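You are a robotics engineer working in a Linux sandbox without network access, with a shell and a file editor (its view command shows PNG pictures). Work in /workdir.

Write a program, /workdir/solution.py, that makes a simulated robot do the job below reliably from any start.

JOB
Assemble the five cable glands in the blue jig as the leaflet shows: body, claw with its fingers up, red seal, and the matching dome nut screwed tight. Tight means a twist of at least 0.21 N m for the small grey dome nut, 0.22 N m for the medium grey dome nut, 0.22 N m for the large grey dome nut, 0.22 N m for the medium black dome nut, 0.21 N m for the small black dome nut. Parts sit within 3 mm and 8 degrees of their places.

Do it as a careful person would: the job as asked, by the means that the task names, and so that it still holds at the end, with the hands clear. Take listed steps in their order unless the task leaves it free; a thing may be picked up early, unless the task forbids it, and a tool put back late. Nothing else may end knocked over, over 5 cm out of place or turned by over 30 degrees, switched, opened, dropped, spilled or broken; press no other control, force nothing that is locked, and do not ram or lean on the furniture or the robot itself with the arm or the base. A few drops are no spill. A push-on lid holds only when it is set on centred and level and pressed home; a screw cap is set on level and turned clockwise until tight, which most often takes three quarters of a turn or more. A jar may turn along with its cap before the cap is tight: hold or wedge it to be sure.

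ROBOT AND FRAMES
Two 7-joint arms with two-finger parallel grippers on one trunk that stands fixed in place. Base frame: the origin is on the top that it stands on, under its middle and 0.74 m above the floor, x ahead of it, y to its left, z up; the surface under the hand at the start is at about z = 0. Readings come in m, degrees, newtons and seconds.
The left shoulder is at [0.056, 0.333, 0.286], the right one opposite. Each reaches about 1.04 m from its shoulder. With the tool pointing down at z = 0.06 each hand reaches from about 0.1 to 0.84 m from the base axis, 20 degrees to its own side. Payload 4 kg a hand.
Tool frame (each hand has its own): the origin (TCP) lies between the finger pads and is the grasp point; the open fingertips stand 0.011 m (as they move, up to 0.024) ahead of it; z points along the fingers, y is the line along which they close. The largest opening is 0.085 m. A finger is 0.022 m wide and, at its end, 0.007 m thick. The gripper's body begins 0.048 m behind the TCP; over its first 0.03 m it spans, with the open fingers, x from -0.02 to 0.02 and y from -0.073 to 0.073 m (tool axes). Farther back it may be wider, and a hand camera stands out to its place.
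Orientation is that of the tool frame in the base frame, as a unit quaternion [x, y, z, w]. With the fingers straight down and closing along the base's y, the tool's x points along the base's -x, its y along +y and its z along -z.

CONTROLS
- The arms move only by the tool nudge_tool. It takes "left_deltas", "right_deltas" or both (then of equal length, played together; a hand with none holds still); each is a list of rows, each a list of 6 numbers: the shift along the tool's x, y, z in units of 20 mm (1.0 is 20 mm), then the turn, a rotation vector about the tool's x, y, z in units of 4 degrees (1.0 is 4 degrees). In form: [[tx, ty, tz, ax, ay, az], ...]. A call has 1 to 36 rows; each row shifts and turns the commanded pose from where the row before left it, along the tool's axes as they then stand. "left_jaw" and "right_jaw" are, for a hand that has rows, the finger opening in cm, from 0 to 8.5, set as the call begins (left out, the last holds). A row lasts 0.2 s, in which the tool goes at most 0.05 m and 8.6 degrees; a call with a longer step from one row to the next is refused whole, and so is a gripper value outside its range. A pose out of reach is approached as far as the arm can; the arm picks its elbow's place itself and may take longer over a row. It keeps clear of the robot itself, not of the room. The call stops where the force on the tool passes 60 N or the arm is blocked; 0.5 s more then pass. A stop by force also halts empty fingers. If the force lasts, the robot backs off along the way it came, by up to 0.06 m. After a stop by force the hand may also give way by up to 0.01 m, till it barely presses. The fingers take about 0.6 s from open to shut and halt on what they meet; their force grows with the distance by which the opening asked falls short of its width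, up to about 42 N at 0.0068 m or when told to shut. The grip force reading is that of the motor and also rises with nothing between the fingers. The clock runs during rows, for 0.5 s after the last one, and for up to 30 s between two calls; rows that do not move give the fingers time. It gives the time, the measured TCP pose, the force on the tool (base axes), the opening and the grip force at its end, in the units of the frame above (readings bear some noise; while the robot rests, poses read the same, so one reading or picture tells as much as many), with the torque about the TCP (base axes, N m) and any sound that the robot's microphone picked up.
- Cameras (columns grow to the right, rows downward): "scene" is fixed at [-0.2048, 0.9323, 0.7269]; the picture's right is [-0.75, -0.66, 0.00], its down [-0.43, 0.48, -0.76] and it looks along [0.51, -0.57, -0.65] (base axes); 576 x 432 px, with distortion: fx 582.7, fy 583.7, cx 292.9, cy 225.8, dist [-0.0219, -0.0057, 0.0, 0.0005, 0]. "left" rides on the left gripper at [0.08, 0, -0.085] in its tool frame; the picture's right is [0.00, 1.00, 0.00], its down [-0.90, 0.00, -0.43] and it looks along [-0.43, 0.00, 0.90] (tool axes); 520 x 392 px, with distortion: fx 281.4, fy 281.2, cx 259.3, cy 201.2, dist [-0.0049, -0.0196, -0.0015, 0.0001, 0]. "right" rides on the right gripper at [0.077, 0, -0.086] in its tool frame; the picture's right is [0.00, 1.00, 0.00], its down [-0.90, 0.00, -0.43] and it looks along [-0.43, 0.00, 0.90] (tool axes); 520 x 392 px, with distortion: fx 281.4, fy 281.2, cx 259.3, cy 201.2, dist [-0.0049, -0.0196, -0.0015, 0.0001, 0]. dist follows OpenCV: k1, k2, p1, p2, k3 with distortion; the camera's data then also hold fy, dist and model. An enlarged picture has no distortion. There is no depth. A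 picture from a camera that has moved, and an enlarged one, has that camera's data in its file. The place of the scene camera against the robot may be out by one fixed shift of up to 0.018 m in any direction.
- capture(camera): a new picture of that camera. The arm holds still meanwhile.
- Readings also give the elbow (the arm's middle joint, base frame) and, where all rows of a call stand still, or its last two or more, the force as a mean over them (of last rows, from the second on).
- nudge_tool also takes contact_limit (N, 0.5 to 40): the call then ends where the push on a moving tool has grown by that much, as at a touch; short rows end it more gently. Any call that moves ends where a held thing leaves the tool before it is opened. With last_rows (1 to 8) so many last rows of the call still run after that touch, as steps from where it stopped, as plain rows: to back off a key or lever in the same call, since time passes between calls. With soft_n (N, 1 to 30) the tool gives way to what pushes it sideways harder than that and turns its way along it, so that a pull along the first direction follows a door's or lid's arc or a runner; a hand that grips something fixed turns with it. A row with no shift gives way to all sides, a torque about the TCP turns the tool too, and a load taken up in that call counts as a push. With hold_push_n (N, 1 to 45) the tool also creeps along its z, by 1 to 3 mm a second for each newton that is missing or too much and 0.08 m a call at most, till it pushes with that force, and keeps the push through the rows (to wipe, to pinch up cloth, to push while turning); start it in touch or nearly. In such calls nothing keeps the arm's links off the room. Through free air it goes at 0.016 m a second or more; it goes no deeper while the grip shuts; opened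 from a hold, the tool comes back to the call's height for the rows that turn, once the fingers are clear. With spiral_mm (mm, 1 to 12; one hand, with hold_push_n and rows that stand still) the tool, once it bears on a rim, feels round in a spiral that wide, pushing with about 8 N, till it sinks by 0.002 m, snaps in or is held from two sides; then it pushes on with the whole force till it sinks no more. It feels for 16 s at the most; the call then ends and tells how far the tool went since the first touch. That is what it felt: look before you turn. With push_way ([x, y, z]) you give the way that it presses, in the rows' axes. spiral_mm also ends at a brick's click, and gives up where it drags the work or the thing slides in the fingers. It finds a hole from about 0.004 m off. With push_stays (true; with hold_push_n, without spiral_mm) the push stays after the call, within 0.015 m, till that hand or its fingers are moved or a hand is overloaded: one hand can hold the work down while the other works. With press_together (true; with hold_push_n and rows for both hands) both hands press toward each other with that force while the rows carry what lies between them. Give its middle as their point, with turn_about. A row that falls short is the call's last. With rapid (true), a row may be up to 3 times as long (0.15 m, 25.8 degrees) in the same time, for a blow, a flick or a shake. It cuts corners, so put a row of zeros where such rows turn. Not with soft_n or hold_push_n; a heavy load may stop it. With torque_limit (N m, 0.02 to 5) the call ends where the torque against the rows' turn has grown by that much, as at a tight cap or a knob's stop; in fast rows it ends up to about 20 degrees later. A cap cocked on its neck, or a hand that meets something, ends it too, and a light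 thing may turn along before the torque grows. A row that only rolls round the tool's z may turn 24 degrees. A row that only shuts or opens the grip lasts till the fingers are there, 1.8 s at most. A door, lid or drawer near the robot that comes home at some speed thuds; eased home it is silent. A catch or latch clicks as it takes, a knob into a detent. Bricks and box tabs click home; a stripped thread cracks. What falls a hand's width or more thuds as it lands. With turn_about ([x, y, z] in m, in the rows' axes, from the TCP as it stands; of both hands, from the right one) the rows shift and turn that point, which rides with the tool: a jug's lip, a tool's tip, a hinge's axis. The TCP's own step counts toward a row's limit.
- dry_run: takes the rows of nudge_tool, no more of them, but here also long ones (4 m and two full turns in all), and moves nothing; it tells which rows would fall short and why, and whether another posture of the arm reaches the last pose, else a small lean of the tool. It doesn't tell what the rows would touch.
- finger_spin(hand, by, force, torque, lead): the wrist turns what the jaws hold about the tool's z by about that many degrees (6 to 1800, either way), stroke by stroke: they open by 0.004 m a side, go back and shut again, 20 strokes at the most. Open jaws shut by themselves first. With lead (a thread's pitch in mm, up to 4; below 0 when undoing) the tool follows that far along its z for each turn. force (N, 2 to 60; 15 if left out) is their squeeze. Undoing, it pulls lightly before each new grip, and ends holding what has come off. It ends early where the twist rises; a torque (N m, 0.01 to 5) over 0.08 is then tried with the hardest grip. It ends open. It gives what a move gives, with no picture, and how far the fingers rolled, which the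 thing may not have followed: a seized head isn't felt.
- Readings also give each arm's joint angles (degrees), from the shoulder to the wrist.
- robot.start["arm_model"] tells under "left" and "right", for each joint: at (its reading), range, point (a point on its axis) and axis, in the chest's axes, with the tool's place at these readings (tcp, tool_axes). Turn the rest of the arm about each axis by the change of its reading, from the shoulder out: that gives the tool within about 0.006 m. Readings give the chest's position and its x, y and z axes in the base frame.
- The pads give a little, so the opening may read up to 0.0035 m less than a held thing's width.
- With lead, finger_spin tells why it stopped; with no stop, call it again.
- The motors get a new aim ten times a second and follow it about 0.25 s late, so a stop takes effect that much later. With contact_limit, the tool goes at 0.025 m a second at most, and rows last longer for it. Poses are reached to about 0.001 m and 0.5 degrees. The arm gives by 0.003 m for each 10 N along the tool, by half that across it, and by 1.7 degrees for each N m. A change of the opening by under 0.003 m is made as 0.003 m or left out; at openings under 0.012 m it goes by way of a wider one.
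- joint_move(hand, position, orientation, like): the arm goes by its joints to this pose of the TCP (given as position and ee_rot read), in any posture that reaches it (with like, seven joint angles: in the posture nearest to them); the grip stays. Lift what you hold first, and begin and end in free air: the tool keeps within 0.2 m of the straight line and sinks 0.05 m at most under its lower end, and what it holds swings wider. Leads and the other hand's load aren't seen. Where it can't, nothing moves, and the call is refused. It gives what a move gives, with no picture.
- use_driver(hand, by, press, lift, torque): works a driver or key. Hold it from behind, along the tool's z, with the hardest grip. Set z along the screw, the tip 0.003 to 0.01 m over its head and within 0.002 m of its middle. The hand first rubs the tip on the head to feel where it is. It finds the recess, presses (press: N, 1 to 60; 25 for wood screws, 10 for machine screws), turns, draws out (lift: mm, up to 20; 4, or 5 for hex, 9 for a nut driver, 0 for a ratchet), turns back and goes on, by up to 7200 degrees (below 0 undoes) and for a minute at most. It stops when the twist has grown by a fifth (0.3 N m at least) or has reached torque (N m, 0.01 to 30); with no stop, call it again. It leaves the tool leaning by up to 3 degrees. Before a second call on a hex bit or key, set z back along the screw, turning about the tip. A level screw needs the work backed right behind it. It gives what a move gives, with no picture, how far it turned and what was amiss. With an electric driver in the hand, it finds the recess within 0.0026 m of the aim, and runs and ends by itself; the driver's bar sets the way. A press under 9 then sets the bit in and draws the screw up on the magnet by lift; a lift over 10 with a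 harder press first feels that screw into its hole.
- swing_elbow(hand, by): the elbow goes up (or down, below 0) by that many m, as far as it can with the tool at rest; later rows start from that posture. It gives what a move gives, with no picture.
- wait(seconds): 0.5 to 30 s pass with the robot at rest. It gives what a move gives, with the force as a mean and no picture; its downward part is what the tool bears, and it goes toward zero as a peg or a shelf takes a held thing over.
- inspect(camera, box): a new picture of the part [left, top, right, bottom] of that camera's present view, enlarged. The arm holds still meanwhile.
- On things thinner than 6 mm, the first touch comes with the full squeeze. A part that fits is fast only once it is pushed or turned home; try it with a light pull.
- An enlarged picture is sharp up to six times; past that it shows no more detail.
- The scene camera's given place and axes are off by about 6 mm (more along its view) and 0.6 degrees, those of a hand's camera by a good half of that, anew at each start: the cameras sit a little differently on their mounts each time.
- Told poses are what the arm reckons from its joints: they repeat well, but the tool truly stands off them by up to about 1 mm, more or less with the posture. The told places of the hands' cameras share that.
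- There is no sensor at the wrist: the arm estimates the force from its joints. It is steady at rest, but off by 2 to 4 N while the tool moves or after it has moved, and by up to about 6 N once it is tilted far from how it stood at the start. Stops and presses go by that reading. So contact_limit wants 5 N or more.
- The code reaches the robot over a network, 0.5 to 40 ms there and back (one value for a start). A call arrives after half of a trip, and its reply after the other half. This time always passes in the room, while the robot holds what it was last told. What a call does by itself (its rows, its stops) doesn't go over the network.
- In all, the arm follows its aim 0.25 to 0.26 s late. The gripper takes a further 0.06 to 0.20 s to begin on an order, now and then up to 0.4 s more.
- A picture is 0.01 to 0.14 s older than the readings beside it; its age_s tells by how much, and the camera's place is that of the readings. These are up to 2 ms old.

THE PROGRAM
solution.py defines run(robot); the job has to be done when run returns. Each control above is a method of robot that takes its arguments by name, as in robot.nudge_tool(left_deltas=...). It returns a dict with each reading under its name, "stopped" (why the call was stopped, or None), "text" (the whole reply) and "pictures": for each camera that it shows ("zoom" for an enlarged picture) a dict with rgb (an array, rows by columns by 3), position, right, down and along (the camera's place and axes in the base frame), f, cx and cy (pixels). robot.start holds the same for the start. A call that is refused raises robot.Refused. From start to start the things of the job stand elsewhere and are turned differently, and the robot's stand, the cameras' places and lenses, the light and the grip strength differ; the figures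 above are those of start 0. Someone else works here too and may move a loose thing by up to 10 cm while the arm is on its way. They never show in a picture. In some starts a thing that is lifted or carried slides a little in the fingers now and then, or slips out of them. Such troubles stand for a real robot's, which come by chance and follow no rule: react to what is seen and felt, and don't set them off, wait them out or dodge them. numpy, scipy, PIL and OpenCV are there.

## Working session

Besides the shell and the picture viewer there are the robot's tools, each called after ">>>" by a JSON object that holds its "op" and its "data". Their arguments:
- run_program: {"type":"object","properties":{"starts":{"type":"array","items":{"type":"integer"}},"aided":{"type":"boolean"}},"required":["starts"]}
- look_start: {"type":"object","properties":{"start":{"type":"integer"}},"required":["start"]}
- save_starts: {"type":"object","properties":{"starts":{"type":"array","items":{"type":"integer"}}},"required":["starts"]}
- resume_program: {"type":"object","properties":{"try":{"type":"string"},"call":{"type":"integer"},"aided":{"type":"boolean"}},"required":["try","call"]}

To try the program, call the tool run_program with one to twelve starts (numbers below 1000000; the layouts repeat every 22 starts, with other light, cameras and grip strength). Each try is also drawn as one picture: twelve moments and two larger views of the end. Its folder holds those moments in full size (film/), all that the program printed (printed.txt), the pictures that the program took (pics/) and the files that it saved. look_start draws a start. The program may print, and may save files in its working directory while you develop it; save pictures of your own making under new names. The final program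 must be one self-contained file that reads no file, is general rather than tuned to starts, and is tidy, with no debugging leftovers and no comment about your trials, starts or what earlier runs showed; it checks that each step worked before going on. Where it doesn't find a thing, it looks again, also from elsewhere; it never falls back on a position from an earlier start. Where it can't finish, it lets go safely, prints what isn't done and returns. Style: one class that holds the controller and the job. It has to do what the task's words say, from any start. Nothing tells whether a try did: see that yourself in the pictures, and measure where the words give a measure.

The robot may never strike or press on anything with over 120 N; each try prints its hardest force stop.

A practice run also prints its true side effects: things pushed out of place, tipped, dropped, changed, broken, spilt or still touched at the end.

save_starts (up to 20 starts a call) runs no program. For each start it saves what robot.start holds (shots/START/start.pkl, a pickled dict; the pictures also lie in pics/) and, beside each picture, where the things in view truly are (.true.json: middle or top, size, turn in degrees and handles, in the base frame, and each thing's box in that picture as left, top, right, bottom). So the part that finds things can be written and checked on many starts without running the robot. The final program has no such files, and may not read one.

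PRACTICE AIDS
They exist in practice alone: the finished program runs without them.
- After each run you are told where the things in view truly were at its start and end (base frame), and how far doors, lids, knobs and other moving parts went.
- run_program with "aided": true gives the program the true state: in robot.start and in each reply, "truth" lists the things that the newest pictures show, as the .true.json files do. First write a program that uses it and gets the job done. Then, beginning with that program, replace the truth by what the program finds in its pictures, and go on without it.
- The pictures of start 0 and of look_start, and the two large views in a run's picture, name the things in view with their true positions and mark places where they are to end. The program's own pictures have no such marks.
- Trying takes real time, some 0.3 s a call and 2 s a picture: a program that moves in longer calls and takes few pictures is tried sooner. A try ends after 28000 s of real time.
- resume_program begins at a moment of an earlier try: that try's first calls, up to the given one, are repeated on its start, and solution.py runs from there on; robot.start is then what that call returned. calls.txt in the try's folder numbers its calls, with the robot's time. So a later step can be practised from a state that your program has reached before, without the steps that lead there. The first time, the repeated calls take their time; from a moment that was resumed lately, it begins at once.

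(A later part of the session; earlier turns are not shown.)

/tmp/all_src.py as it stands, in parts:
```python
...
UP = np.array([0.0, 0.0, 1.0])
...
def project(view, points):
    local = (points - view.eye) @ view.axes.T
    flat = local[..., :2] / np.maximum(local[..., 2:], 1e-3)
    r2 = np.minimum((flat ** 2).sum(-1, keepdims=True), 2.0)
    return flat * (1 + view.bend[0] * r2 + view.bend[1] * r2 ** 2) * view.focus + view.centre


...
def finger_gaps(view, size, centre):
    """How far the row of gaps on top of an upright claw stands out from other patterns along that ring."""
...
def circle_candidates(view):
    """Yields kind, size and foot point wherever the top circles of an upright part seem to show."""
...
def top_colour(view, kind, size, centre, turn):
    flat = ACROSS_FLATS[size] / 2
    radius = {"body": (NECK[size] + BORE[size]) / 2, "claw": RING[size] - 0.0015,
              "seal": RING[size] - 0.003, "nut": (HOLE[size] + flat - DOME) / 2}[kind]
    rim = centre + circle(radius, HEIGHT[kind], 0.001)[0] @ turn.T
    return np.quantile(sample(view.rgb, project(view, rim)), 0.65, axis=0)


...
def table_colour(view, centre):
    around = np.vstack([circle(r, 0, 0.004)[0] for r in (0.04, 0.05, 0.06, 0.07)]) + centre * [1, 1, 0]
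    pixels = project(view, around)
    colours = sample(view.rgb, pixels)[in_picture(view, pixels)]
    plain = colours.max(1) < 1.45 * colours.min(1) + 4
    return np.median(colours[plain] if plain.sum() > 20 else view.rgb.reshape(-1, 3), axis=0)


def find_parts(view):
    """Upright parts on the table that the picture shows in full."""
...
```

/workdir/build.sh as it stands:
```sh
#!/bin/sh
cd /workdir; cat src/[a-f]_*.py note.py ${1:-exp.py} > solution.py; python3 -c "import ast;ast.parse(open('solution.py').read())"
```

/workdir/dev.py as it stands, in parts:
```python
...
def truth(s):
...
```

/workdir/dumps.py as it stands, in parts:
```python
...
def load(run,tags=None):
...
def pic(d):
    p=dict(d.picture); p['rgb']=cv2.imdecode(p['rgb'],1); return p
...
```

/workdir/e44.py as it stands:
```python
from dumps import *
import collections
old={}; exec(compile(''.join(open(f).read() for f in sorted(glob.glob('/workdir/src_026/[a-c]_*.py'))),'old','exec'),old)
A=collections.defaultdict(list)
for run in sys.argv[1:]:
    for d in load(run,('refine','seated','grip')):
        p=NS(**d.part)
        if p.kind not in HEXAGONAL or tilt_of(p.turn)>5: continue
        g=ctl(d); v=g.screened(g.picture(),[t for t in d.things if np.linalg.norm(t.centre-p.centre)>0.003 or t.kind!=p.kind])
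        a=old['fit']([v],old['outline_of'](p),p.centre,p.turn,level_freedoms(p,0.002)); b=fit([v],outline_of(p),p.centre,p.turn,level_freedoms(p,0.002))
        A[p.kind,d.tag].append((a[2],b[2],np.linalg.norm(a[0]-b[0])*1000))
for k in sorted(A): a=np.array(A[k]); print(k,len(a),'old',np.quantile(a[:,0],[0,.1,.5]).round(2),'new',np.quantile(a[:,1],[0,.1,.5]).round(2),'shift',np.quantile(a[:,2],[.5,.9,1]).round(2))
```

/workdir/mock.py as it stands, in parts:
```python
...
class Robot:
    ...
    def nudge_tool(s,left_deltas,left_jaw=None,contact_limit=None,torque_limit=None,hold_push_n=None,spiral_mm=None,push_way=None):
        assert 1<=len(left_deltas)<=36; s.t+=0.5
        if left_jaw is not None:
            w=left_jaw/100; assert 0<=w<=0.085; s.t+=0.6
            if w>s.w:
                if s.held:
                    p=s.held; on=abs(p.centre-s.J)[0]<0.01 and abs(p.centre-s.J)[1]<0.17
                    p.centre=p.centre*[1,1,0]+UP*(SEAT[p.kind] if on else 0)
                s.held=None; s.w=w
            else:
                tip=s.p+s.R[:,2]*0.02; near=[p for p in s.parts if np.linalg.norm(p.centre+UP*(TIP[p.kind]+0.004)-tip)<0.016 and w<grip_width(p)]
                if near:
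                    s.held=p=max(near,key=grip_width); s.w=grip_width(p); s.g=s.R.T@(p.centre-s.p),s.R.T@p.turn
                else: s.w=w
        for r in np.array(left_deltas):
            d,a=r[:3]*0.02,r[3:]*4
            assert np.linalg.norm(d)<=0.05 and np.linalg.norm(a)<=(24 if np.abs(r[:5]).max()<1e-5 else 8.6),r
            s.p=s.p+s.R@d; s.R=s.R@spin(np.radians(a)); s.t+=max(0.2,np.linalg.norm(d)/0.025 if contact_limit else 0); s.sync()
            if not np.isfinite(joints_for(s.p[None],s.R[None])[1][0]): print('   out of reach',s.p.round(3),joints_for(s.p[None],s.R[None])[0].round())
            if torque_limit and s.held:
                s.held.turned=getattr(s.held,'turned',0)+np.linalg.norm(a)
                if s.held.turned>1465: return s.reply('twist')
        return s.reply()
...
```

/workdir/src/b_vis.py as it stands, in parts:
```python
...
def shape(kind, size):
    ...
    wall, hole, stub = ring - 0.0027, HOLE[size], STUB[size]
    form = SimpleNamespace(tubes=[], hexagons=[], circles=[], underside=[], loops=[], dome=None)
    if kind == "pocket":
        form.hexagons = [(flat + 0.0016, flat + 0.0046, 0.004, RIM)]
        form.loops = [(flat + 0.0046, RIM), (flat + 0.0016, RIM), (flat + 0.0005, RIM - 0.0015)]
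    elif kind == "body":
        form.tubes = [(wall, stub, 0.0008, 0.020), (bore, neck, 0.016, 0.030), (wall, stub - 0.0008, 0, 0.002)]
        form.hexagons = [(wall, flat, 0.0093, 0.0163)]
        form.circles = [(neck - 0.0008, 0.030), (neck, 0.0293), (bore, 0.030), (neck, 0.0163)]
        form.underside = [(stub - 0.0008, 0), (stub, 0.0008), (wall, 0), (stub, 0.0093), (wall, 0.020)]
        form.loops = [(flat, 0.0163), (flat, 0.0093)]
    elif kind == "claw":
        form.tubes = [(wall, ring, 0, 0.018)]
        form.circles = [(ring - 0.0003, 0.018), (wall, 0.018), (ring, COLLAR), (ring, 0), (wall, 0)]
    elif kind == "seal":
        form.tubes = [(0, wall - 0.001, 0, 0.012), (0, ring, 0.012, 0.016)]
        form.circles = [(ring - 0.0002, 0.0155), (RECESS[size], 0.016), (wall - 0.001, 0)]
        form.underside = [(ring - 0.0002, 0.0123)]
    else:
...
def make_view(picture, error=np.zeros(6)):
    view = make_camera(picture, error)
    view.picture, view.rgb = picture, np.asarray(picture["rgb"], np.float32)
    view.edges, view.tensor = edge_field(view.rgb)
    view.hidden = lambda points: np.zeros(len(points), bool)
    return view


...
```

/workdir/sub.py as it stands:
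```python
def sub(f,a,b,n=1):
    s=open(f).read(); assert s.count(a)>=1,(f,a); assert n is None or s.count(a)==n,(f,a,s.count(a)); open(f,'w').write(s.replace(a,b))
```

```bash
cd /workdir; cat > ed.py <<'EOF'
from sub import sub
B='src/b_vis.py'
sub(B,'''        form.circles = [(neck - 0.0008, 0.030), (neck, 0.0293), (bore, 0.030), (neck, 0.0163)]
        form.underside = [(stub - 0.0008, 0), (stub, 0.0008), (wall, 0), (stub, 0.0093), (wall, 0.020)]
''','''        form.circles = [(neck - 0.001, 0.030), (neck, 0.0295), (bore, 0.030), (neck, 0.0188), (wall, 0.0205), (wall, 0.0006)]
        form.underside = [(stub - 0.0008, 0), (stub, 0.0008), (stub, 0.0093)]
''')
EOF
python3 ed.py; sed -i 's/src_026/src_028/' e44.py; cat > e50.py <<'EOF'
from dumps import *
import glob,collections
old={}; exec(compile(''.join(open(f).read() for f in sorted(glob.glob('/workdir/src_028/[a-c]_*.py'))),'old','exec'),old)
runs=[r.split('/')[-1] for r in sorted(glob.glob('runs/02[4-8]_start*'))]
A=[];n=0
for run in runs:
    for d in load(run,('survey',)):
        v=make_view(pic(d),d.error); a=old['find_parts'](v); b=find_parts(v); n+=len(b)
        f=lambda L:[(p.kind+str(p.size)+'b'*p.black,p.centre[:2].round(3).tolist(),round(float(p.score),2)) for p in L]
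        same=lambda p,q:(p.kind,p.size,p.black)==(q.kind,q.size,q.black) and np.linalg.norm(p.centre-q.centre)<0.003
        oj=lambda p:(abs((p.centre-d.jig.centre)@d.jig.turn)<[0.045,0.2,1]).all()
        ga=[p for p in a if not oj(p) and not any(same(p,q) for q in b)]; gb=[p for p in b if not oj(p) and not any(same(p,q) for q in a)]
        A+=[(p.score,q.score) for p in a for q in b if same(p,q) and p.kind=='body' and not oj(p)]
        if ga or gb: print(run,round(d.t),'old only',f(ga),'new only',f(gb),flush=True)
print(n,np.quantile(A,[0,.05,.5],axis=0).round(2).T)
EOF
python3 e44.py 028_start40 028_start41 028_start46 028_start47 028_start44 027_start27 > /tmp/a.txt & python3 e50.py; wait; cat /tmp/a.txt
```

```text
026_start22 35 old only [('body1', [0.426, 0.505], 0.71)] new only [('nut0', [0.423, 0.501], 0.73)]
026_start26 62 old only [('body1', [0.204, 0.307], 0.66)] new only [('nut0', [0.205, 0.3], 0.65)]
026_start27 38 old only [('body0b', [0.549, 0.529], 0.4)] new only []
026_start27 59 old only [('body0b', [0.125, 0.529], 0.5)] new only [('claw0', [0.126, 0.528], 0.87)]
026_start28 44 old only [('body0b', [0.276, 0.069], 0.41)] new only []
027_start26 59 old only [('body1', [0.204, 0.308], 0.64)] new only [('nut0', [0.205, 0.301], 0.61)]
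027_start27 48 old only [] new only [('claw0', [0.126, 0.528], 0.48)]
027_start28 43 old only [('body0b', [0.278, 0.069], 0.4)] new only []
027_start28 65 old only [('body0b', [0.239, 0.2], 0.58)] new only []
027_start31 46 old only [('body0', [0.247, 0.026], 0.4)] new only []
027_start31 57 old only [('body0b', [0.205, 0.642], 0.65)] new only [('body1b', [0.211, 0.64], 0.6)]
028_start40 50 old only [('body0b', [0.416, 0.758], 0.41)] new only []
028_start42 57 old only [] new only [('body0b', [0.059, 0.57], 0.5)]
028_start44 41 old only [('body1b', [0.461, 0.11], 0.56)] new only [('nut0b', [0.461, 0.111], 0.56)]
028_start46 58 old only [('body0', [0.096, 0.662], 0.58)] new only [('claw1', [0.096, 0.661], 0.77)]
028_start46 61 old only [('body0b', [0.116, 0.485], 0.68)] new only [('claw2', [0.113, 0.481], 0.84)]
555 [[0.43 0.67 0.81]
 [0.41 0.66 0.81]]
('body', 'grip') 37 old [0.21 0.53 0.62] new [0.21 0.6  0.68] shift [0.04 0.11 0.22]
('body', 'refine') 93 old [0.55 0.64 0.78] new [0.6  0.68 0.77] shift [0.05 0.12 0.29]
('body', 'seated') 32 old [0.29 0.56 0.73] new [0.29 0.53 0.74] shift [0.08 0.16 0.51]
('nut', 'grip') 31 old [0.58 0.6  0.71] new [0.58 0.6  0.71] shift [0. 0. 0.]
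('nut', 'refine') 31 old [0.68 0.76 0.92] new [0.68 0.76 0.92] shift [0. 0. 0.]
('nut', 'seated') 53 old [0.74 0.78 0.83] new [0.74 0.78 0.83] shift [0. 0. 0.]
```

```bash
cd /workdir; python3 - <<'EOF'
from dumps import *
for s,xy in ((26,(0.205,0.3)),(31,(0.211,0.64)),(28,(0.239,0.2)),(44,(0.461,0.111)),(42,(0.059,0.57))):
    print(s,xy,[(t.kind,t.size,t.black,t.xy) for t in truth(s) if np.linalg.norm(t.xy-xy)<0.04])
EOF
grep -h " survey" runs/027_start28/log.txt runs/027_start31/log.txt runs/028_start44/log.txt | head -4; ./build.sh; cat b41.sh; ./b41.sh /tmp/b41_new.txt | tail -30
```

```text
26 (0.205, 0.3) [('nut', 0, False, array([0.205, 0.301]))]
31 (0.211, 0.64) [('claw', 2, False, array([0.211, 0.639]))]
28 (0.239, 0.2) [('body', 0, True, array([0.245, 0.202]))]
44 (0.461, 0.111) []
42 (0.059, 0.57) [('claw', 2, False, array([0.054, 0.56 ]))]
65 survey body0(0.397,0.556):0.81 body0b(0.245,0.201):0.74 body1(0.310,0.688):0.85 body1b(0.112,0.690):0.86 body2(0.402,0.243):0.83 claw0(0.082,0.555):0.73 claw0(0.037,0.405):0.59 claw1(0.181,0.623):0.76 claw1(0.107,0.197):0.74 claw2(0.116,0.498):0.73 nut0b(0.472,0.137):0.62 nut0(0.209,0.502):0.77 nut1b(0.419,0.706):0.70 nut1(0.414,0.338):0.86 nut2(0.435,0.468):0.85 seal0(0.471,0.336):0.90 seal0(0.209,0.252):0.89 seal1(0.207,0.697):0.93 seal1(0.152,0.391):0.90 seal2(0.024,0.197):0.89
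68 survey body0b(0.438,0.475):0.72 body0(0.369,0.178):0.88 body1b(0.320,0.634):0.84 body1(0.434,0.550):0.83 body2(0.386,0.395):0.83 claw0(0.264,0.693):0.71 claw0(0.217,0.516):0.64 claw1(0.404,0.645):0.76 claw1(0.166,0.466):0.78 claw2(0.211,0.638):0.75 nut0(0.484,0.642):0.80 nut0b(0.438,0.139):0.69 nut1(0.355,0.480):0.88 nut1b(0.095,0.440):0.76 nut2(0.414,0.254):0.83 seal0(0.144,0.569):0.94 seal0(0.157,0.305):0.79 seal1(0.186,0.404):0.92 seal1(0.109,0.263):0.89 seal2(0.052,0.121):0.93
65 survey body0b(0.356,0.160):0.80 body0b(0.295,0.596):0.46 body0(0.184,0.402):0.79 body1b(0.461,0.110):0.56 body1(0.170,0.604):0.87 body1b(0.080,0.443):0.77 body2(0.386,0.438):0.81 claw0(0.473,0.585):0.69 claw0(0.100,0.531):0.67 claw1(0.390,0.680):0.76 claw1(0.456,0.448):0.79 claw2(0.377,0.592):0.76 nut0(0.422,0.501):0.74 nut1(0.458,0.252):0.78 nut1b(0.190,0.531):0.74 nut2(0.437,0.332):0.81 seal0(0.399,0.256):0.93 seal0(0.131,0.149):0.92 seal1(0.290,0.675):0.93 seal1(0.114,0.262):0.87 seal2(0.175,0.469):0.93
985 survey body0b(0.295,0.596):0.46 nut0b(0.461,0.111):0.63
#!/bin/sh
export OMP_NUM_THREADS=1 OPENBLAS_NUM_THREADS=1
python3 e41.py 0/${N:-2} $2 > /tmp/a.txt & python3 e41.py 1/${N:-2} $2 > /tmp/b.txt; wait; sort /tmp/a.txt /tmp/b.txt > $1
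awk '{n++; if($8>0.42)g++; if($8>0.42&&$8>$10)t++; if($10>0.42)b++; s+=$8; sb+=$10; tt+=$NF} END{print n,"good>0.42",g,"top",t,"bad>0.42",b,"mean good",s/n,"mean bad",sb/n,"time",tt/n}' $1
229 good>0.42 220 top 220 bad>0.42 7 mean good 0.715852 mean bad 0.081441 time 3.02751
```

```bash
cd /workdir; (python3 mock.py 1 & python3 mock.py 3; wait); python3 - <<'EOF'
from dumps import *
for run,t,c in (('027_start31',57,[0.211,0.639,0]),('028_start42',57,[0.054,0.56,0])):
    d=min(load(run,('survey',)),key=lambda d:abs(d.t-t)); v=make_view(pic(d),d.error); c=np.array(c)
    print(project(v,(c+0.018*UP)[None]),[(k,z,(cc-c).round(4)[:2],round(finger_gaps(v,z,cc),1),np.log(top_colour(v,k,z,cc,np.eye(3)).mean()/table_colour(v,cc).mean()).round(2)) for k,z,cc in circle_candidates(v) if np.linalg.norm(cc-c)<0.01 and k=='claw'])
EOF
```

```text
Not done: the small grey gland is not screwed tight; the medium grey gland is not screwed tight; the large grey gland is not screwed tight; the medium black gland is not screwed tight; the small black gland is not screwed tight.
3 placed 20 tight 5 t 5088 calls 4229 pics 290 staged 3 cpu 33 []
Not done: the small grey gland is not screwed tight; the medium grey gland is not screwed tight; the large grey gland is not screwed tight; the medium black gland is not screwed tight; the small black gland is not screwed tight.
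1 placed 20 tight 5 t 5175 calls 4322 pics 286 staged 2 cpu 34 []
[[449.56840042 151.70280409]] [('claw', 0, array([0.0005, 0.0011]), np.float32(0.5), np.float32(-0.69)), ('claw', 1, array([-0.0016, -0.0003]), np.float32(0.8), np.float32(-0.75)), ('claw', 2, array([-0.0072,  0.0011]), np.float32(0.5), np.float32(-0.15)), ('claw', 2, array([ 0.004 , -0.0024]), np.float32(1.5), np.float32(-0.28))]
[[226.10632753 376.0952298 ]] [('claw', 0, array([0.0024, 0.0051]), np.float32(0.3), np.float32(-0.82)), ('claw', 1, array([0.0024, 0.003 ]), np.float32(4.6), np.float32(-0.16)), ('claw', 2, array([-0.0004, -0.0013]), np.float32(3.1), np.float32(0.52))]
```

```bash
cd /workdir; sed -i "s/s.reply('twist')/s.reply('the torque grew')/" mock.py; (python3 mock.py 1 & python3 mock.py 3; wait); rm -rf src_029; cp -r src src_029
```

```text
All five glands are assembled and tight.
3 placed 20 tight 5 t 1071 calls 540 pics 198 staged 3 cpu 12 []
All five glands are assembled and tight.
1 placed 20 tight 5 t 1052 calls 532 pics 193 staged 2 cpu 13 []
```

>>> {"op": "run_program", "data": {"starts": [48,49,50,51,52,53,54,55,56,57,58,59], "aided": true}}

```text
start 48: the program ran to its end; ended at 1214 s after 777 calls; force stops 0; side effects: none; picture: runs/029_start48/film.png
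truly, at the start (base frame, m): small grey gland body middle [0.337, 0.148, 0.015], turned 3.0 degrees; small claw middle [0.179, 0.649, 0.009], turned -40.0 degrees; small seal middle [0.192, 0.223, 0.008], turned -51.0 degrees; medium grey gland body middle [0.414, 0.598, 0.015], turned 90.0 degrees; medium claw middle [0.33, 0.639, 0.009], turned -120.0 degrees; medium seal middle [0.15, 0.383, 0.008], turned 143.0 degrees; large grey gland body middle [0.387, 0.366, 0.015], turned -63.0 degrees; large claw middle [0.403, 0.677, 0.009], turned -1.0 degrees; large seal middle [0.441, 0.181, 0.008], turned -5.0 degrees; medium black gland body middle [0.365, 0.517, 0.015], turned -12.0 degrees; medium claw middle [0.172, 0.458, 0.009], turned -4.0 degrees; medium seal middle [0.122, 0.605, 0.008], turned -88.0 degrees; small black gland body middle [0.366, 0.251, 0.015], turned 174.0 degrees; small claw middle [0.174, 0.526, 0.009], turned -31.0 degrees; small seal middle [0.413, 0.117, 0.008], turned -81.0 degrees; small grey dome nut middle [0.205, 0.301, 0.012], turned -102.0 degrees
truly, at the end (base frame, m): small grey gland body middle [0.292, 0.549, 0.021], turned 87.0 degrees; small claw middle [0.293, 0.241, 0.035], turned -123.0 degrees; small seal middle [0.293, 0.241, 0.04], turned -34.0 degrees; medium grey gland body middle [0.292, 0.472, 0.021], turned 91.0 degrees; medium claw middle [0.293, 0.472, 0.035], turned -134.0 degrees; medium seal middle [0.293, 0.317, 0.04], turned 95.0 degrees; large grey gland body middle [0.292, 0.395, 0.021], turned 151.0 degrees; large seal middle [0.294, 0.394, 0.04], turned 19.0 degrees; medium black gland body middle [0.292, 0.318, 0.021], turned -32.0 degrees; medium claw middle [0.292, 0.317, 0.035], turned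 -59.0 degrees; medium seal middle [0.294, 0.472, 0.04], turned -133.0 degrees; small black gland body middle [0.292, 0.241, 0.021], turned 148.0 degrees; small claw middle [0.293, 0.549, 0.035], turned -55.0 degrees; small seal middle [0.294, 0.549, 0.04], turned -19.0 degrees; small grey dome nut middle [0.292, 0.549, 0.04], turned -90.0 degrees; medium grey dome nut middle [0.292, 0.472, 0.04], turned -93.0 degrees
All five glands are assembled and tight.

start 49: the program ran to its end; ended at 1306 s after 800 calls; force stops 0; side effects: none; picture: runs/029_start49/film.png
truly, at the start (base frame, m): small grey gland body middle [0.201, 0.55, 0.015], turned 137.0 degrees; small claw middle [0.127, 0.529, 0.009], turned 69.0 degrees; medium grey gland body middle [0.345, 0.753, 0.015], turned 25.0 degrees; medium claw middle [0.394, 0.337, 0.009], turned -119.0 degrees; medium seal middle [0.092, 0.681, 0.008], turned -85.0 degrees; large grey gland body middle [0.364, 0.511, 0.015], turned 77.0 degrees; large claw middle [0.115, 0.618, 0.009], turned 96.0 degrees; large seal middle [0.348, 0.267, 0.008], turned 135.0 degrees; medium black gland body middle [0.379, 0.631, 0.015], turned -90.0 degrees; medium claw middle [0.152, 0.7, 0.009], turned 58.0 degrees; medium seal middle [0.032, 0.44, 0.008], turned -64.0 degrees; small black gland body middle [0.209, 0.268, 0.015], turned -86.0 degrees; small claw middle [0.143, 0.183, 0.009], turned -101.0 degrees; small seal middle [0.195, 0.355, 0.008], turned 120.0 degrees; small grey dome nut middle [0.449, 0.679, 0.012], turned -87.0 degrees; medium grey dome nut middle [0.425, 0.27, 0.012], turned -56.0 degrees
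truly, at the end (base frame, m): small claw middle [0.292, 0.341, 0.035], turned 19.0 degrees; small seal middle [0.292, 0.648, 0.04], turned -22.0 degrees; medium grey gland body middle [0.292, 0.572, 0.021], turned 90.0 degrees; medium claw middle [0.292, 0.571, 0.035], turned -80.0 degrees; large grey gland body middle [0.292, 0.495, 0.021], turned 91.0 degrees; large claw middle [0.292, 0.495, 0.035], turned 51.0 degrees; large seal middle [0.293, 0.495, 0.04], turned -178.0 degrees; medium black gland body middle [0.292, 0.418, 0.021], turned -91.0 degrees; medium claw middle [0.292, 0.417, 0.035], turned 1.0 degrees; small black gland body middle [0.292, 0.341, 0.021], turned -32.0 degrees; small claw middle [0.292, 0.649, 0.035], turned 2.0 degrees; small seal middle [0.293, 0.341, 0.04], turned 119.0 degrees; small grey dome nut middle [0.292, 0.649, 0.04], turned -129.0 degrees; medium grey dome nut middle [0.292, 0.572, 0.04], turned -13.0 degrees; large grey dome nut middle [0.292, 0.495, 0.04], turned -145.0 degrees; medium black dome nut middle [0.292, 0.418, 0.04], turned 129.0 degrees
All five glands are assembled and tight.

start 50: the program ran to its end; ended at 2429 s after 1148 calls; force stops 0; side effects: none; picture: runs/029_start50/film.png
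truly, at the start (base frame, m): small grey gland body middle [0.397, 0.556, 0.015], turned -28.0 degrees; small claw middle [0.082, 0.555, 0.009], turned 76.0 degrees; small seal middle [0.209, 0.253, 0.008], turned -178.0 degrees; medium grey gland body middle [0.311, 0.687, 0.015], turned 109.0 degrees; medium claw middle [0.107, 0.198, 0.009], turned -115.0 degrees; medium seal middle [0.152, 0.392, 0.008], turned -59.0 degrees; large grey gland body middle [0.402, 0.243, 0.015], turned -158.0 degrees; large claw middle [0.117, 0.498, 0.009], turned 132.0 degrees; large seal middle [0.024, 0.198, 0.008], turned -38.0 degrees; medium black gland body middle [0.113, 0.691, 0.015], turned 110.0 degrees; medium claw middle [0.182, 0.623, 0.009], turned -22.0 degrees; medium seal middle [0.207, 0.697, 0.008], turned 123.0 degrees; small black gland body middle [0.245, 0.202, 0.015], turned -107.0 degrees; small seal middle [0.471, 0.336, 0.008], turned 167.0 degrees; small grey dome nut middle [0.209, 0.503, 0.012], turned -46.0 degrees; medium grey dome nut middle [0.414, 0.338, 0.012], turned 72.0 degrees
truly, at the end (base frame, m): small grey gland body middle [0.292, 0.599, 0.021], turned -32.0 degrees; small seal middle [0.293, 0.29, 0.04], turned -151.0 degrees; medium grey gland body middle [0.292, 0.522, 0.021], turned 88.0 degrees; medium claw middle [0.226, 0.156, 0.02], turned -25.0 degrees; medium seal middle [0.223, 0.151, 0.019], turned -16.0 degrees; large grey gland body middle [0.318, 0.428, 0.043], turned -133.0 degrees; large claw middle [0.329, 0.421, 0.04], turned 49.0 degrees; large seal middle [0.334, 0.418, 0.039], turned 48.0 degrees; medium black gland body middle [0.232, 0.17, 0.022], turned -48.0 degrees; medium claw middle [0.291, 0.522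, 0.035], turned -55.0 degrees; medium seal middle [0.29, 0.522, 0.04], turned 91.0 degrees; small black gland body middle [0.292, 0.291, 0.021], turned -93.0 degrees; small grey dome nut middle [0.292, 0.599, 0.04], turned -32.0 degrees; medium grey dome nut middle [0.292, 0.522, 0.04], turned 102.0 degrees; large grey dome nut middle [0.334, 0.419, 0.039], turned -118.0 degrees; medium black dome nut middle [0.223, 0.15, 0.021], turned -121.0 degrees
Not done: the medium black gland lacks its nut.

start 51: the program ran to its end; ended at 13629 s after 7015 calls; force stops 0; side effects: none; picture: runs/029_start51/film.png
truly, at the start (base frame, m): small seal middle [0.367, 0.4, 0.008], turned 61.0 degrees; medium claw middle [0.157, 0.272, 0.009], turned -150.0 degrees; medium seal middle [0.381, 0.232, 0.008], turned 25.0 degrees; large grey gland body middle [0.443, 0.568, 0.015], turned 97.0 degrees; large claw middle [0.421, 0.481, 0.009], turned 111.0 degrees; large seal middle [0.229, 0.052, 0.008], turned -87.0 degrees; medium black gland body middle [0.434, 0.15, 0.015], turned 86.0 degrees; medium claw middle [0.232, 0.548, 0.009], turned -102.0 degrees; medium seal middle [0.217, 0.205, 0.008], turned -127.0 degrees; small black gland body middle [0.374, 0.315, 0.015], turned 92.0 degrees; small claw middle [0.361, 0.516, 0.009], turned -68.0 degrees; small seal middle [0.016, 0.209, 0.008], turned 136.0 degrees; small grey dome nut middle [0.442, 0.41, 0.012], turned 159.0 degrees; medium grey dome nut middle [0.202, 0.126, 0.012], turned -132.0 degrees; large grey dome nut middle [0.2, 0.359, 0.012], turned 95.0 degrees; medium black dome nut middle [0.199, 0.464, 0.012], turned -160.0 degrees
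truly, at the end (base frame, m): small grey gland body middle [0.291, 0.45, 0.027], turned 91.0 degrees; small claw middle [0.402, 0.476, 0.009], turned -8.0 degrees; small seal middle [0.077, 0.001, 0.008], turned -91.0 degrees; medium grey gland body middle [0.291, 0.371, 0.028], turned -152.0 degrees; medium claw middle [0.373, 0.264, 0.009], turned -91.0 degrees; medium seal middle [0.279, 0.384, 0.033], turned -114.0 degrees; large grey gland body middle [0.142, 0.068, 0.015], turned -165.0 degrees; large claw middle [0.142, 0.069, 0.029], turned -105.0 degrees; large seal middle [0.142, 0.069, 0.034], turned 133.0 degrees; medium black gland body middle [0.29, 0.217, 0.028], turned 155.0 degrees; medium claw middle [0.283, 0.381, 0.032], turned 53.0 degrees; medium seal middle [0.373, 0.264, 0.014], turned -111.0 degrees; small black gland body middle [0.292, 0.141, 0.021], turned 27.0 degrees; small seal middle [0.291, 0.142, 0.04], turned -112.0 degrees; small grey dome nut middle [0.462, 0.385, 0.012], turned 130.0 degrees; medium grey dome nut middle [0.192, 0.114, 0.012], turned -110.0 degrees
Not done: the small grey gland lacks its seal, nut; the medium grey gland lacks its seal, nut; the large grey gland lacks its nut; the medium black gland lacks its claw, seal, nut.

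start 52: the program ran to its end; ended at 1212 s after 764 calls; force stops 0; side effects: none; picture: runs/029_start52/film.png
truly, at the start (base frame, m): small grey gland body middle [0.402, 0.231, 0.015], turned -127.0 degrees; small claw middle [0.428, 0.46, 0.009], turned 167.0 degrees; small seal middle [0.142, 0.434, 0.008], turned -65.0 degrees; medium grey gland body middle [0.164, 0.562, 0.015], turned 75.0 degrees; medium claw middle [0.379, 0.414, 0.009], turned -157.0 degrees; medium seal middle [0.345, 0.072, 0.008], turned 42.0 degrees; large grey gland body middle [0.019, 0.21, 0.015], turned -60.0 degrees; large claw middle [0.39, 0.33, 0.009], turned 91.0 degrees; large seal middle [0.546, -0.016, 0.008], turned 44.0 degrees; medium black gland body middle [0.239, 0.08, 0.015], turned -77.0 degrees; medium claw middle [0.446, 0.534, 0.009], turned 25.0 degrees; medium seal middle [0.096, 0.478, 0.008], turned 179.0 degrees; small black gland body middle [0.201, 0.208, 0.015], turned 63.0 degrees; small claw middle [0.359, 0.481, 0.009], turned 104.0 degrees; small grey dome nut middle [0.196, 0.446, 0.012], turned 72.0 degrees; medium grey dome nut middle [0.415, 0.127, 0.012], turned -93.0 degrees
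truly, at the end (base frame, m): small grey gland body middle [0.292, 0.449, 0.021], turned -33.0 degrees; small claw middle [0.291, 0.449, 0.035], turned 160.0 degrees; small seal middle [0.291, 0.449, 0.04], turned -68.0 degrees; medium grey gland body middle [0.292, 0.372, 0.021], turned 29.0 degrees; medium claw middle [0.292, 0.218, 0.035], turned 154.0 degrees; medium seal middle [0.293, 0.372, 0.04], turned 77.0 degrees; large grey gland body middle [0.292, 0.295, 0.021], turned 29.0 degrees; large claw middle [0.292, 0.295, 0.035], turned 70.0 degrees; large seal middle [0.292, 0.295, 0.04], turned -82.0 degrees; medium black gland body middle [0.292, 0.218, 0.021], turned -31.0 degrees; medium claw middle [0.293, 0.372, 0.035], turned 1.0 degrees; small black gland body middle [0.292, 0.141, 0.021], turned 88.0 degrees; small claw middle [0.291, 0.141, 0.035], turned 27.0 degrees; small seal middle [0.291, 0.141, 0.04], turned -90.0 degrees; small grey dome nut middle [0.292, 0.449, 0.04], turned 15.0 degrees; medium grey dome nut middle [0.292, 0.372, 0.04], turned -50.0 degrees
All five glands are assembled and tight.

start 53: the program ran to its end; ended at 3806 s after 2040 calls; force stops 0; side effects: none; picture: runs/029_start53/film.png
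truly, at the start (base frame, m): small grey gland body middle [0.37, 0.178, 0.015], turned -10.0 degrees; small claw middle [0.264, 0.693, 0.009], turned 143.0 degrees; small seal middle [0.144, 0.57, 0.008], turned 103.0 degrees; medium grey gland body middle [0.434, 0.551, 0.015], turned -133.0 degrees; medium claw middle [0.166, 0.467, 0.009], turned 176.0 degrees; large grey gland body middle [0.388, 0.395, 0.015], turned -65.0 degrees; large claw middle [0.211, 0.639, 0.009], turned -89.0 degrees; large seal middle [0.052, 0.12, 0.008], turned -120.0 degrees; medium black gland body middle [0.32, 0.635, 0.015], turned -108.0 degrees; medium claw middle [0.404, 0.646, 0.009], turned 86.0 degrees; medium seal middle [0.187, 0.405, 0.008], turned -91.0 degrees; small black gland body middle [0.438, 0.475, 0.015], turned 97.0 degrees; small claw middle [0.218, 0.518, 0.009], turned -73.0 degrees; small seal middle [0.158, 0.308, 0.008], turned -36.0 degrees; small grey dome nut middle [0.485, 0.644, 0.012], turned 179.0 degrees; medium grey dome nut middle [0.356, 0.481, 0.012], turned -12.0 degrees
truly, at the end (base frame, m): small grey gland body middle [0.293, 0.549, 0.024], turned 51.0 degrees; small claw middle [0.292, 0.242, 0.035], turned 74.0 degrees; small seal middle [0.291, 0.242, 0.04], turned 25.0 degrees; medium grey gland body middle [0.229, 0.478, 0.022], turned 81.0 degrees; medium claw middle [0.183, 0.57, 0.029], turned 143.0 degrees; medium seal middle [0.184, 0.569, 0.034], turned 125.0 degrees; large grey gland body middle [0.293, 0.394, 0.031], turned 12.0 degrees; large claw middle [0.283, 0.391, 0.04], turned -43.0 degrees; large seal middle [0.28, 0.39, 0.043], turned 30.0 degrees; medium black gland body middle [0.182, 0.571, 0.015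], turned -126.0 degrees; medium seal middle [0.21, 0.481, 0.022], turned 79.0 degrees; small black gland body middle [0.292, 0.241, 0.021], turned 28.0 degrees; small claw middle [0.196, 0.526, 0.009], turned -83.0 degrees; small seal middle [0.158, 0.308, 0.008], turned -36.0 degrees; small grey dome nut middle [0.485, 0.644, 0.012], turned 179.0 degrees; medium grey dome nut middle [0.21, 0.481, 0.021], turned -12.0 degrees
Not done: the small grey gland lacks its body, claw, seal, nut; the medium black gland lacks its nut.

start 54: the program ran to its end; ended at 1210 s after 769 calls; force stops 0; side effects: none; picture: runs/029_start54/film.png
truly, at the start (base frame, m): small grey gland body middle [0.417, 0.185, 0.015], turned 5.0 degrees; small claw middle [0.414, 0.564, 0.009], turned 112.0 degrees; small seal middle [0.195, 0.589, 0.008], turned -173.0 degrees; medium grey gland body middle [0.043, 0.494, 0.015], turned 0.0 degrees; medium claw middle [0.28, 0.669, 0.009], turned 73.0 degrees; medium seal middle [0.084, 0.427, 0.008], turned -99.0 degrees; large grey gland body middle [0.168, 0.292, 0.015], turned -79.0 degrees; large claw middle [0.09, 0.608, 0.009], turned -98.0 degrees; large seal middle [0.039, 0.09, 0.008], turned -156.0 degrees; medium black gland body middle [0.362, 0.442, 0.015], turned -113.0 degrees; medium claw middle [0.051, 0.677, 0.009], turned -131.0 degrees; medium seal middle [0.042, 0.192, 0.008], turned 15.0 degrees; small black gland body middle [0.172, 0.382, 0.015], turned 151.0 degrees; small claw middle [0.379, 0.374, 0.009], turned -127.0 degrees; small seal middle [0.191, 0.148, 0.008], turned -160.0 degrees; small grey dome nut middle [0.435, 0.503, 0.012], turned -29.0 degrees
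truly, at the end (base frame, m): small grey gland body middle [0.292, 0.549, 0.021], turned 89.0 degrees; small seal middle [0.293, 0.549, 0.04], turned 157.0 degrees; medium grey gland body middle [0.292, 0.472, 0.021], turned -90.0 degrees; medium claw middle [0.292, 0.318, 0.035], turned 8.0 degrees; large grey gland body middle [0.292, 0.395, 0.021], turned -91.0 degrees; large seal middle [0.294, 0.395, 0.04], turned -139.0 degrees; medium black gland body middle [0.292, 0.318, 0.021], turned -151.0 degrees; medium seal middle [0.292, 0.472, 0.04], turned 126.0 degrees; small black gland body middle [0.292, 0.241, 0.021], turned 87.0 degrees; small claw middle [0.292, 0.549, 0.035], turned -106.0 degrees; small seal middle [0.292, 0.242, 0.04], turned -134.0 degrees; small grey dome nut middle [0.292, 0.549, 0.04], turned -33.0 degrees; medium grey dome nut middle [0.292, 0.472, 0.04], turned 87.0 degrees; large grey dome nut middle [0.292, 0.395, 0.04], turned -99.0 degrees; medium black dome nut middle [0.292, 0.318, 0.04], turned -120.0 degrees; small black dome nut middle [0.292, 0.241, 0.04], turned -24.0 degrees
All five glands are assembled and tight.

start 55: the program ran to its end; ended at 1285 s after 754 calls; force stops 1, the hardest at 60 N; side effects: none; picture: runs/029_start55/film.png
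truly, at the start (base frame, m): small grey gland body middle [0.369, 0.407, 0.015], turned 59.0 degrees; small claw middle [0.244, 0.58, 0.009], turned -31.0 degrees; medium grey gland body middle [0.468, 0.555, 0.015], turned -60.0 degrees; medium claw middle [0.153, 0.259, 0.009], turned -58.0 degrees; medium seal middle [0.432, 0.057, 0.008], turned 147.0 degrees; large grey gland body middle [0.432, 0.253, 0.015], turned -79.0 degrees; large claw middle [0.168, 0.492, 0.009], turned -162.0 degrees; large seal middle [0.203, 0.09, 0.008], turned -69.0 degrees; medium black gland body middle [0.08, 0.44, 0.015], turned -129.0 degrees; medium claw middle [0.166, 0.378, 0.009], turned -160.0 degrees; medium seal middle [0.136, 0.111, 0.008], turned 23.0 degrees; small black gland body middle [0.55, 0.029, 0.015], turned 154.0 degrees; small claw middle [0.42, 0.411, 0.009], turned 94.0 degrees; small seal middle [0.199, 0.142, 0.008], turned -96.0 degrees; small grey dome nut middle [0.375, 0.484, 0.012], turned 110.0 degrees; medium grey dome nut middle [0.42, -0.029, 0.012], turned 71.0 degrees
truly, at the end (base frame, m): small grey gland body middle [0.292, 0.449, 0.021], turned 87.0 degrees; small claw middle [0.293, 0.141, 0.035], turned -123.0 degrees; small seal middle [0.293, 0.141, 0.04], turned -55.0 degrees; medium grey gland body middle [0.292, 0.372, 0.021], turned -92.0 degrees; medium claw middle [0.292, 0.218, 0.035], turned -31.0 degrees; medium seal middle [0.293, 0.371, 0.04], turned -164.0 degrees; large grey gland body middle [0.292, 0.295, 0.021], turned -30.0 degrees; large claw middle [0.292, 0.294, 0.035], turned 142.0 degrees; large seal middle [0.291, 0.294, 0.04], turned -22.0 degrees; medium black gland body middle [0.292, 0.218,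 0.021], turned 90.0 degrees; medium claw middle [0.293, 0.372, 0.035], turned 54.0 degrees; medium seal middle [0.293, 0.219, 0.04], turned 71.0 degrees; small black gland body middle [0.292, 0.141, 0.021], turned -93.0 degrees; small claw middle [0.292, 0.448, 0.035], turned 153.0 degrees; small seal middle [0.293, 0.448, 0.04], turned -22.0 degrees; small grey dome nut middle [0.292, 0.449, 0.04], turned 84.0 degrees
All five glands are assembled and tight.

start 56: the program ran to its end; ended at 1308 s after 800 calls; force stops 0; side effects: none; picture: runs/029_start56/film.png
truly, at the start (base frame, m): small grey gland body middle [0.146, 0.267, 0.015], turned -94.0 degrees; small claw middle [0.209, 0.345, 0.009], turned -43.0 degrees; small seal middle [0.145, 0.367, 0.008], turned -93.0 degrees; medium grey gland body middle [0.43, 0.471, 0.015], turned -166.0 degrees; medium claw middle [0.206, 0.505, 0.009], turned -153.0 degrees; medium seal middle [0.342, 0.074, 0.008], turned 178.0 degrees; large grey gland body middle [0.388, 0.295, 0.015], turned -65.0 degrees; large claw middle [0.32, 0.565, 0.009], turned -52.0 degrees; large seal middle [0.208, 0.066, 0.008], turned 121.0 degrees; medium black gland body middle [0.039, 0.429, 0.015], turned 23.0 degrees; medium claw middle [0.44, 0.539, 0.009], turned 81.0 degrees; medium seal middle [0.06, 0.232, 0.008], turned -38.0 degrees; small black gland body middle [0.136, 0.023, 0.015], turned -73.0 degrees; small claw middle [0.132, 0.327, 0.009], turned -153.0 degrees; small seal middle [0.451, 0.062, 0.008], turned 12.0 degrees; small grey dome nut middle [0.51, 0.552, 0.012], turned 24.0 degrees
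truly, at the end (base frame, m): small grey gland body middle [0.292, 0.449, 0.021], turned 149.0 degrees; small seal middle [0.293, 0.14, 0.04], turned -41.0 degrees; medium grey gland body middle [0.292, 0.372, 0.021], turned -152.0 degrees; medium claw middle [0.293, 0.218, 0.035], turned 129.0 degrees; medium seal middle [0.293, 0.371, 0.04], turned -147.0 degrees; large grey gland body middle [0.292, 0.295, 0.021], turned -91.0 degrees; large seal middle [0.293, 0.294, 0.04], turned 163.0 degrees; medium black gland body middle [0.292, 0.218, 0.021], turned -91.0 degrees; medium claw middle [0.292, 0.372, 0.035], turned 57.0 degrees; medium seal middle [0.293, 0.218, 0.04], turned 46.0 degrees; small black gland body middle [0.292, 0.141, 0.021], turned -91.0 degrees; small claw middle [0.292, 0.14, 0.035], turned -46.0 degrees; small grey dome nut middle [0.292, 0.449, 0.04], turned -101.0 degrees; medium grey dome nut middle [0.292, 0.372, 0.04], turned 74.0 degrees; large grey dome nut middle [0.292, 0.295, 0.04], turned -122.0 degrees; medium black dome nut middle [0.292, 0.218, 0.04], turned -86.0 degrees
All five glands are assembled and tight.

start 57: the program ran to its end; ended at 2629 s after 1432 calls; force stops 0; side effects: none; picture: runs/029_start57/film.png
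truly, at the start (base frame, m): small grey gland body middle [0.311, 0.233, 0.015], turned -30.0 degrees; small claw middle [0.208, 0.682, 0.009], turned -83.0 degrees; medium grey gland body middle [0.297, 0.665, 0.015], turned 3.0 degrees; medium claw middle [0.374, 0.686, 0.009], turned -173.0 degrees; medium seal middle [0.09, 0.539, 0.008], turned -37.0 degrees; large grey gland body middle [0.333, 0.433, 0.015], turned -89.0 degrees; large claw middle [0.035, 0.711, 0.009], turned -87.0 degrees; large seal middle [0.184, 0.239, 0.008], turned 33.0 degrees; medium black gland body middle [0.334, 0.529, 0.015], turned -91.0 degrees; medium claw middle [0.12, 0.625, 0.009], turned -71.0 degrees; medium seal middle [0.085, 0.407, 0.008], turned 173.0 degrees; small black gland body middle [0.374, 0.24, 0.015], turned -94.0 degrees; small claw middle [-0.013, 0.44, 0.009], turned 79.0 degrees; small seal middle [0.096, 0.13, 0.008], turned 46.0 degrees; small grey dome nut middle [0.341, 0.595, 0.012], turned 101.0 degrees; medium grey dome nut middle [0.397, 0.347, 0.012], turned 127.0 degrees
truly, at the end (base frame, m): small grey gland body middle [0.242, 0.599, 0.021], turned 30.0 degrees; small seal middle [0.171, 0.204, 0.015], turned -154.0 degrees; medium grey gland body middle [0.244, 0.523, 0.026], turned -25.0 degrees; medium claw middle [0.238, 0.524, 0.039], turned -165.0 degrees; medium seal middle [0.236, 0.525, 0.043], turned -64.0 degrees; large grey gland body middle [0.242, 0.445, 0.021], turned -91.0 degrees; large seal middle [0.243, 0.445, 0.04], turned 98.0 degrees; medium black gland body middle [0.242, 0.368, 0.021], turned -91.0 degrees; small black gland body middle [0.161, 0.22, 0.018], turned 14.0 degrees; small claw middle [0.169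, 0.208, 0.016], turned -124.0 degrees; small seal middle [0.241, 0.598, 0.04], turned 161.0 degrees; small grey dome nut middle [0.242, 0.599, 0.04], turned 49.0 degrees; medium grey dome nut middle [0.237, 0.526, 0.043], turned 166.0 degrees; large grey dome nut middle [0.242, 0.445, 0.04], turned 29.0 degrees; medium black dome nut middle [0.242, 0.368, 0.04], turned -53.0 degrees; small black dome nut middle [0.171, 0.203, 0.017], turned 33.0 degrees
Not done: the small black gland lacks its nut.

start 58: the program ran to its end; ended at 1123 s after 730 calls; force stops 0; side effects: none; picture: runs/029_start58/film.png
truly, at the start (base frame, m): small grey gland body middle [0.371, 0.53, 0.015], turned -104.0 degrees; small claw middle [0.309, 0.787, 0.009], turned -134.0 degrees; small seal middle [0.103, 0.407, 0.008], turned 74.0 degrees; medium grey gland body middle [0.221, 0.74, 0.015], turned -130.0 degrees; medium claw middle [0.367, 0.299, 0.009], turned 101.0 degrees; medium seal middle [0.199, 0.528, 0.008], turned -82.0 degrees; large grey gland body middle [0.406, 0.661, 0.015], turned 91.0 degrees; large claw middle [0.015, 0.658, 0.009], turned -114.0 degrees; large seal middle [0.232, 0.269, 0.008], turned 100.0 degrees; medium black gland body middle [0.202, 0.604, 0.015], turned -11.0 degrees; medium claw middle [0.134, 0.524, 0.009], turned 158.0 degrees; medium seal middle [0.383, 0.394, 0.008], turned 15.0 degrees; small black gland body middle [0.152, 0.316, 0.015], turned -138.0 degrees; small claw middle [0.122, 0.623, 0.009], turned -39.0 degrees; small seal middle [0.191, 0.463, 0.008], turned -139.0 degrees; small grey dome nut middle [0.34, 0.735, 0.012], turned 100.0 degrees
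truly, at the end (base frame, m): small grey gland body middle [0.292, 0.649, 0.021], turned -91.0 degrees; small seal middle [0.293, 0.34, 0.04], turned 16.0 degrees; medium grey gland body middle [0.292, 0.572, 0.021], turned -150.0 degrees; medium claw middle [0.292, 0.417, 0.035], turned 128.0 degrees; medium seal middle [0.292, 0.573, 0.04], turned -95.0 degrees; large grey gland body middle [0.292, 0.495, 0.021], turned 91.0 degrees; large seal middle [0.292, 0.495, 0.04], turned 163.0 degrees; medium black gland body middle [0.292, 0.418, 0.021], turned -31.0 degrees; medium claw middle [0.292, 0.572, 0.035], turned 150.0 degrees; medium seal middle [0.293, 0.417, 0.04], turned 29.0 degrees; small black gland body middle [0.292, 0.341, 0.021], turned -91.0 degrees; small claw middle [0.292, 0.649, 0.035], turned -71.0 degrees; small seal middle [0.292, 0.65, 0.04], turned -124.0 degrees; small grey dome nut middle [0.292, 0.649, 0.04], turned 51.0 degrees; medium grey dome nut middle [0.292, 0.572, 0.04], turned -74.0 degrees; large grey dome nut middle [0.292, 0.495, 0.04], turned -152.0 degrees
All five glands are assembled and tight.

start 59: the program ran to its end; ended at 1242 s after 783 calls; force stops 0; side effects: none; picture: runs/029_start59/film.png
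truly, at the start (base frame, m): small grey gland body middle [0.507, 0.222, 0.015], turned -109.0 degrees; small claw middle [0.421, 0.696, 0.009], turned 116.0 degrees; small seal middle [0.166, 0.271, 0.008], turned 95.0 degrees; medium grey gland body middle [0.362, 0.727, 0.015], turned 8.0 degrees; medium claw middle [0.322, 0.258, 0.009], turned -67.0 degrees; medium seal middle [0.126, 0.454, 0.008], turned -116.0 degrees; large grey gland body middle [0.178, 0.577, 0.015], turned 6.0 degrees; large claw middle [0.128, 0.657, 0.009], turned -66.0 degrees; large seal middle [0.166, 0.393, 0.008], turned 72.0 degrees; medium black gland body middle [0.182, 0.734, 0.015], turned 66.0 degrees; medium claw middle [0.252, 0.752, 0.009], turned 142.0 degrees; medium seal middle [0.083, 0.582, 0.008], turned -60.0 degrees; small black gland body middle [0.428, 0.198, 0.015], turned -142.0 degrees; small claw middle [0.375, 0.673, 0.009], turned 7.0 degrees; small seal middle [0.188, 0.449, 0.008], turned -79.0 degrees; small grey dome nut middle [0.371, 0.617, 0.012], turned -154.0 degrees
truly, at the end (base frame, m): small grey gland body middle [0.292, 0.649, 0.021], turned -33.0 degrees; small claw middle [0.292, 0.648, 0.035], turned 126.0 degrees; small seal middle [0.291, 0.648, 0.04], turned -163.0 degrees; medium grey gland body middle [0.292, 0.572, 0.021], turned 29.0 degrees; medium claw middle [0.293, 0.572, 0.035], turned 24.0 degrees; medium seal middle [0.293, 0.572, 0.04], turned -131.0 degrees; large grey gland body middle [0.292, 0.495, 0.021], turned -29.0 degrees; large claw middle [0.292, 0.494, 0.035], turned -131.0 degrees; large seal middle [0.292, 0.495, 0.04], turned 96.0 degrees; medium black gland body middle [0.292, 0.418, 0.021], turned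 150.0 degrees; medium seal middle [0.294, 0.418, 0.04], turned -128.0 degrees; small black gland body middle [0.292, 0.341, 0.021], turned 89.0 degrees; small claw middle [0.292, 0.34, 0.035], turned -155.0 degrees; small seal middle [0.291, 0.34, 0.04], turned 125.0 degrees; small grey dome nut middle [0.292, 0.649, 0.04], turned 165.0 degrees; medium grey dome nut middle [0.292, 0.572, 0.04], turned -13.0 degrees
All five glands are assembled and tight.
```

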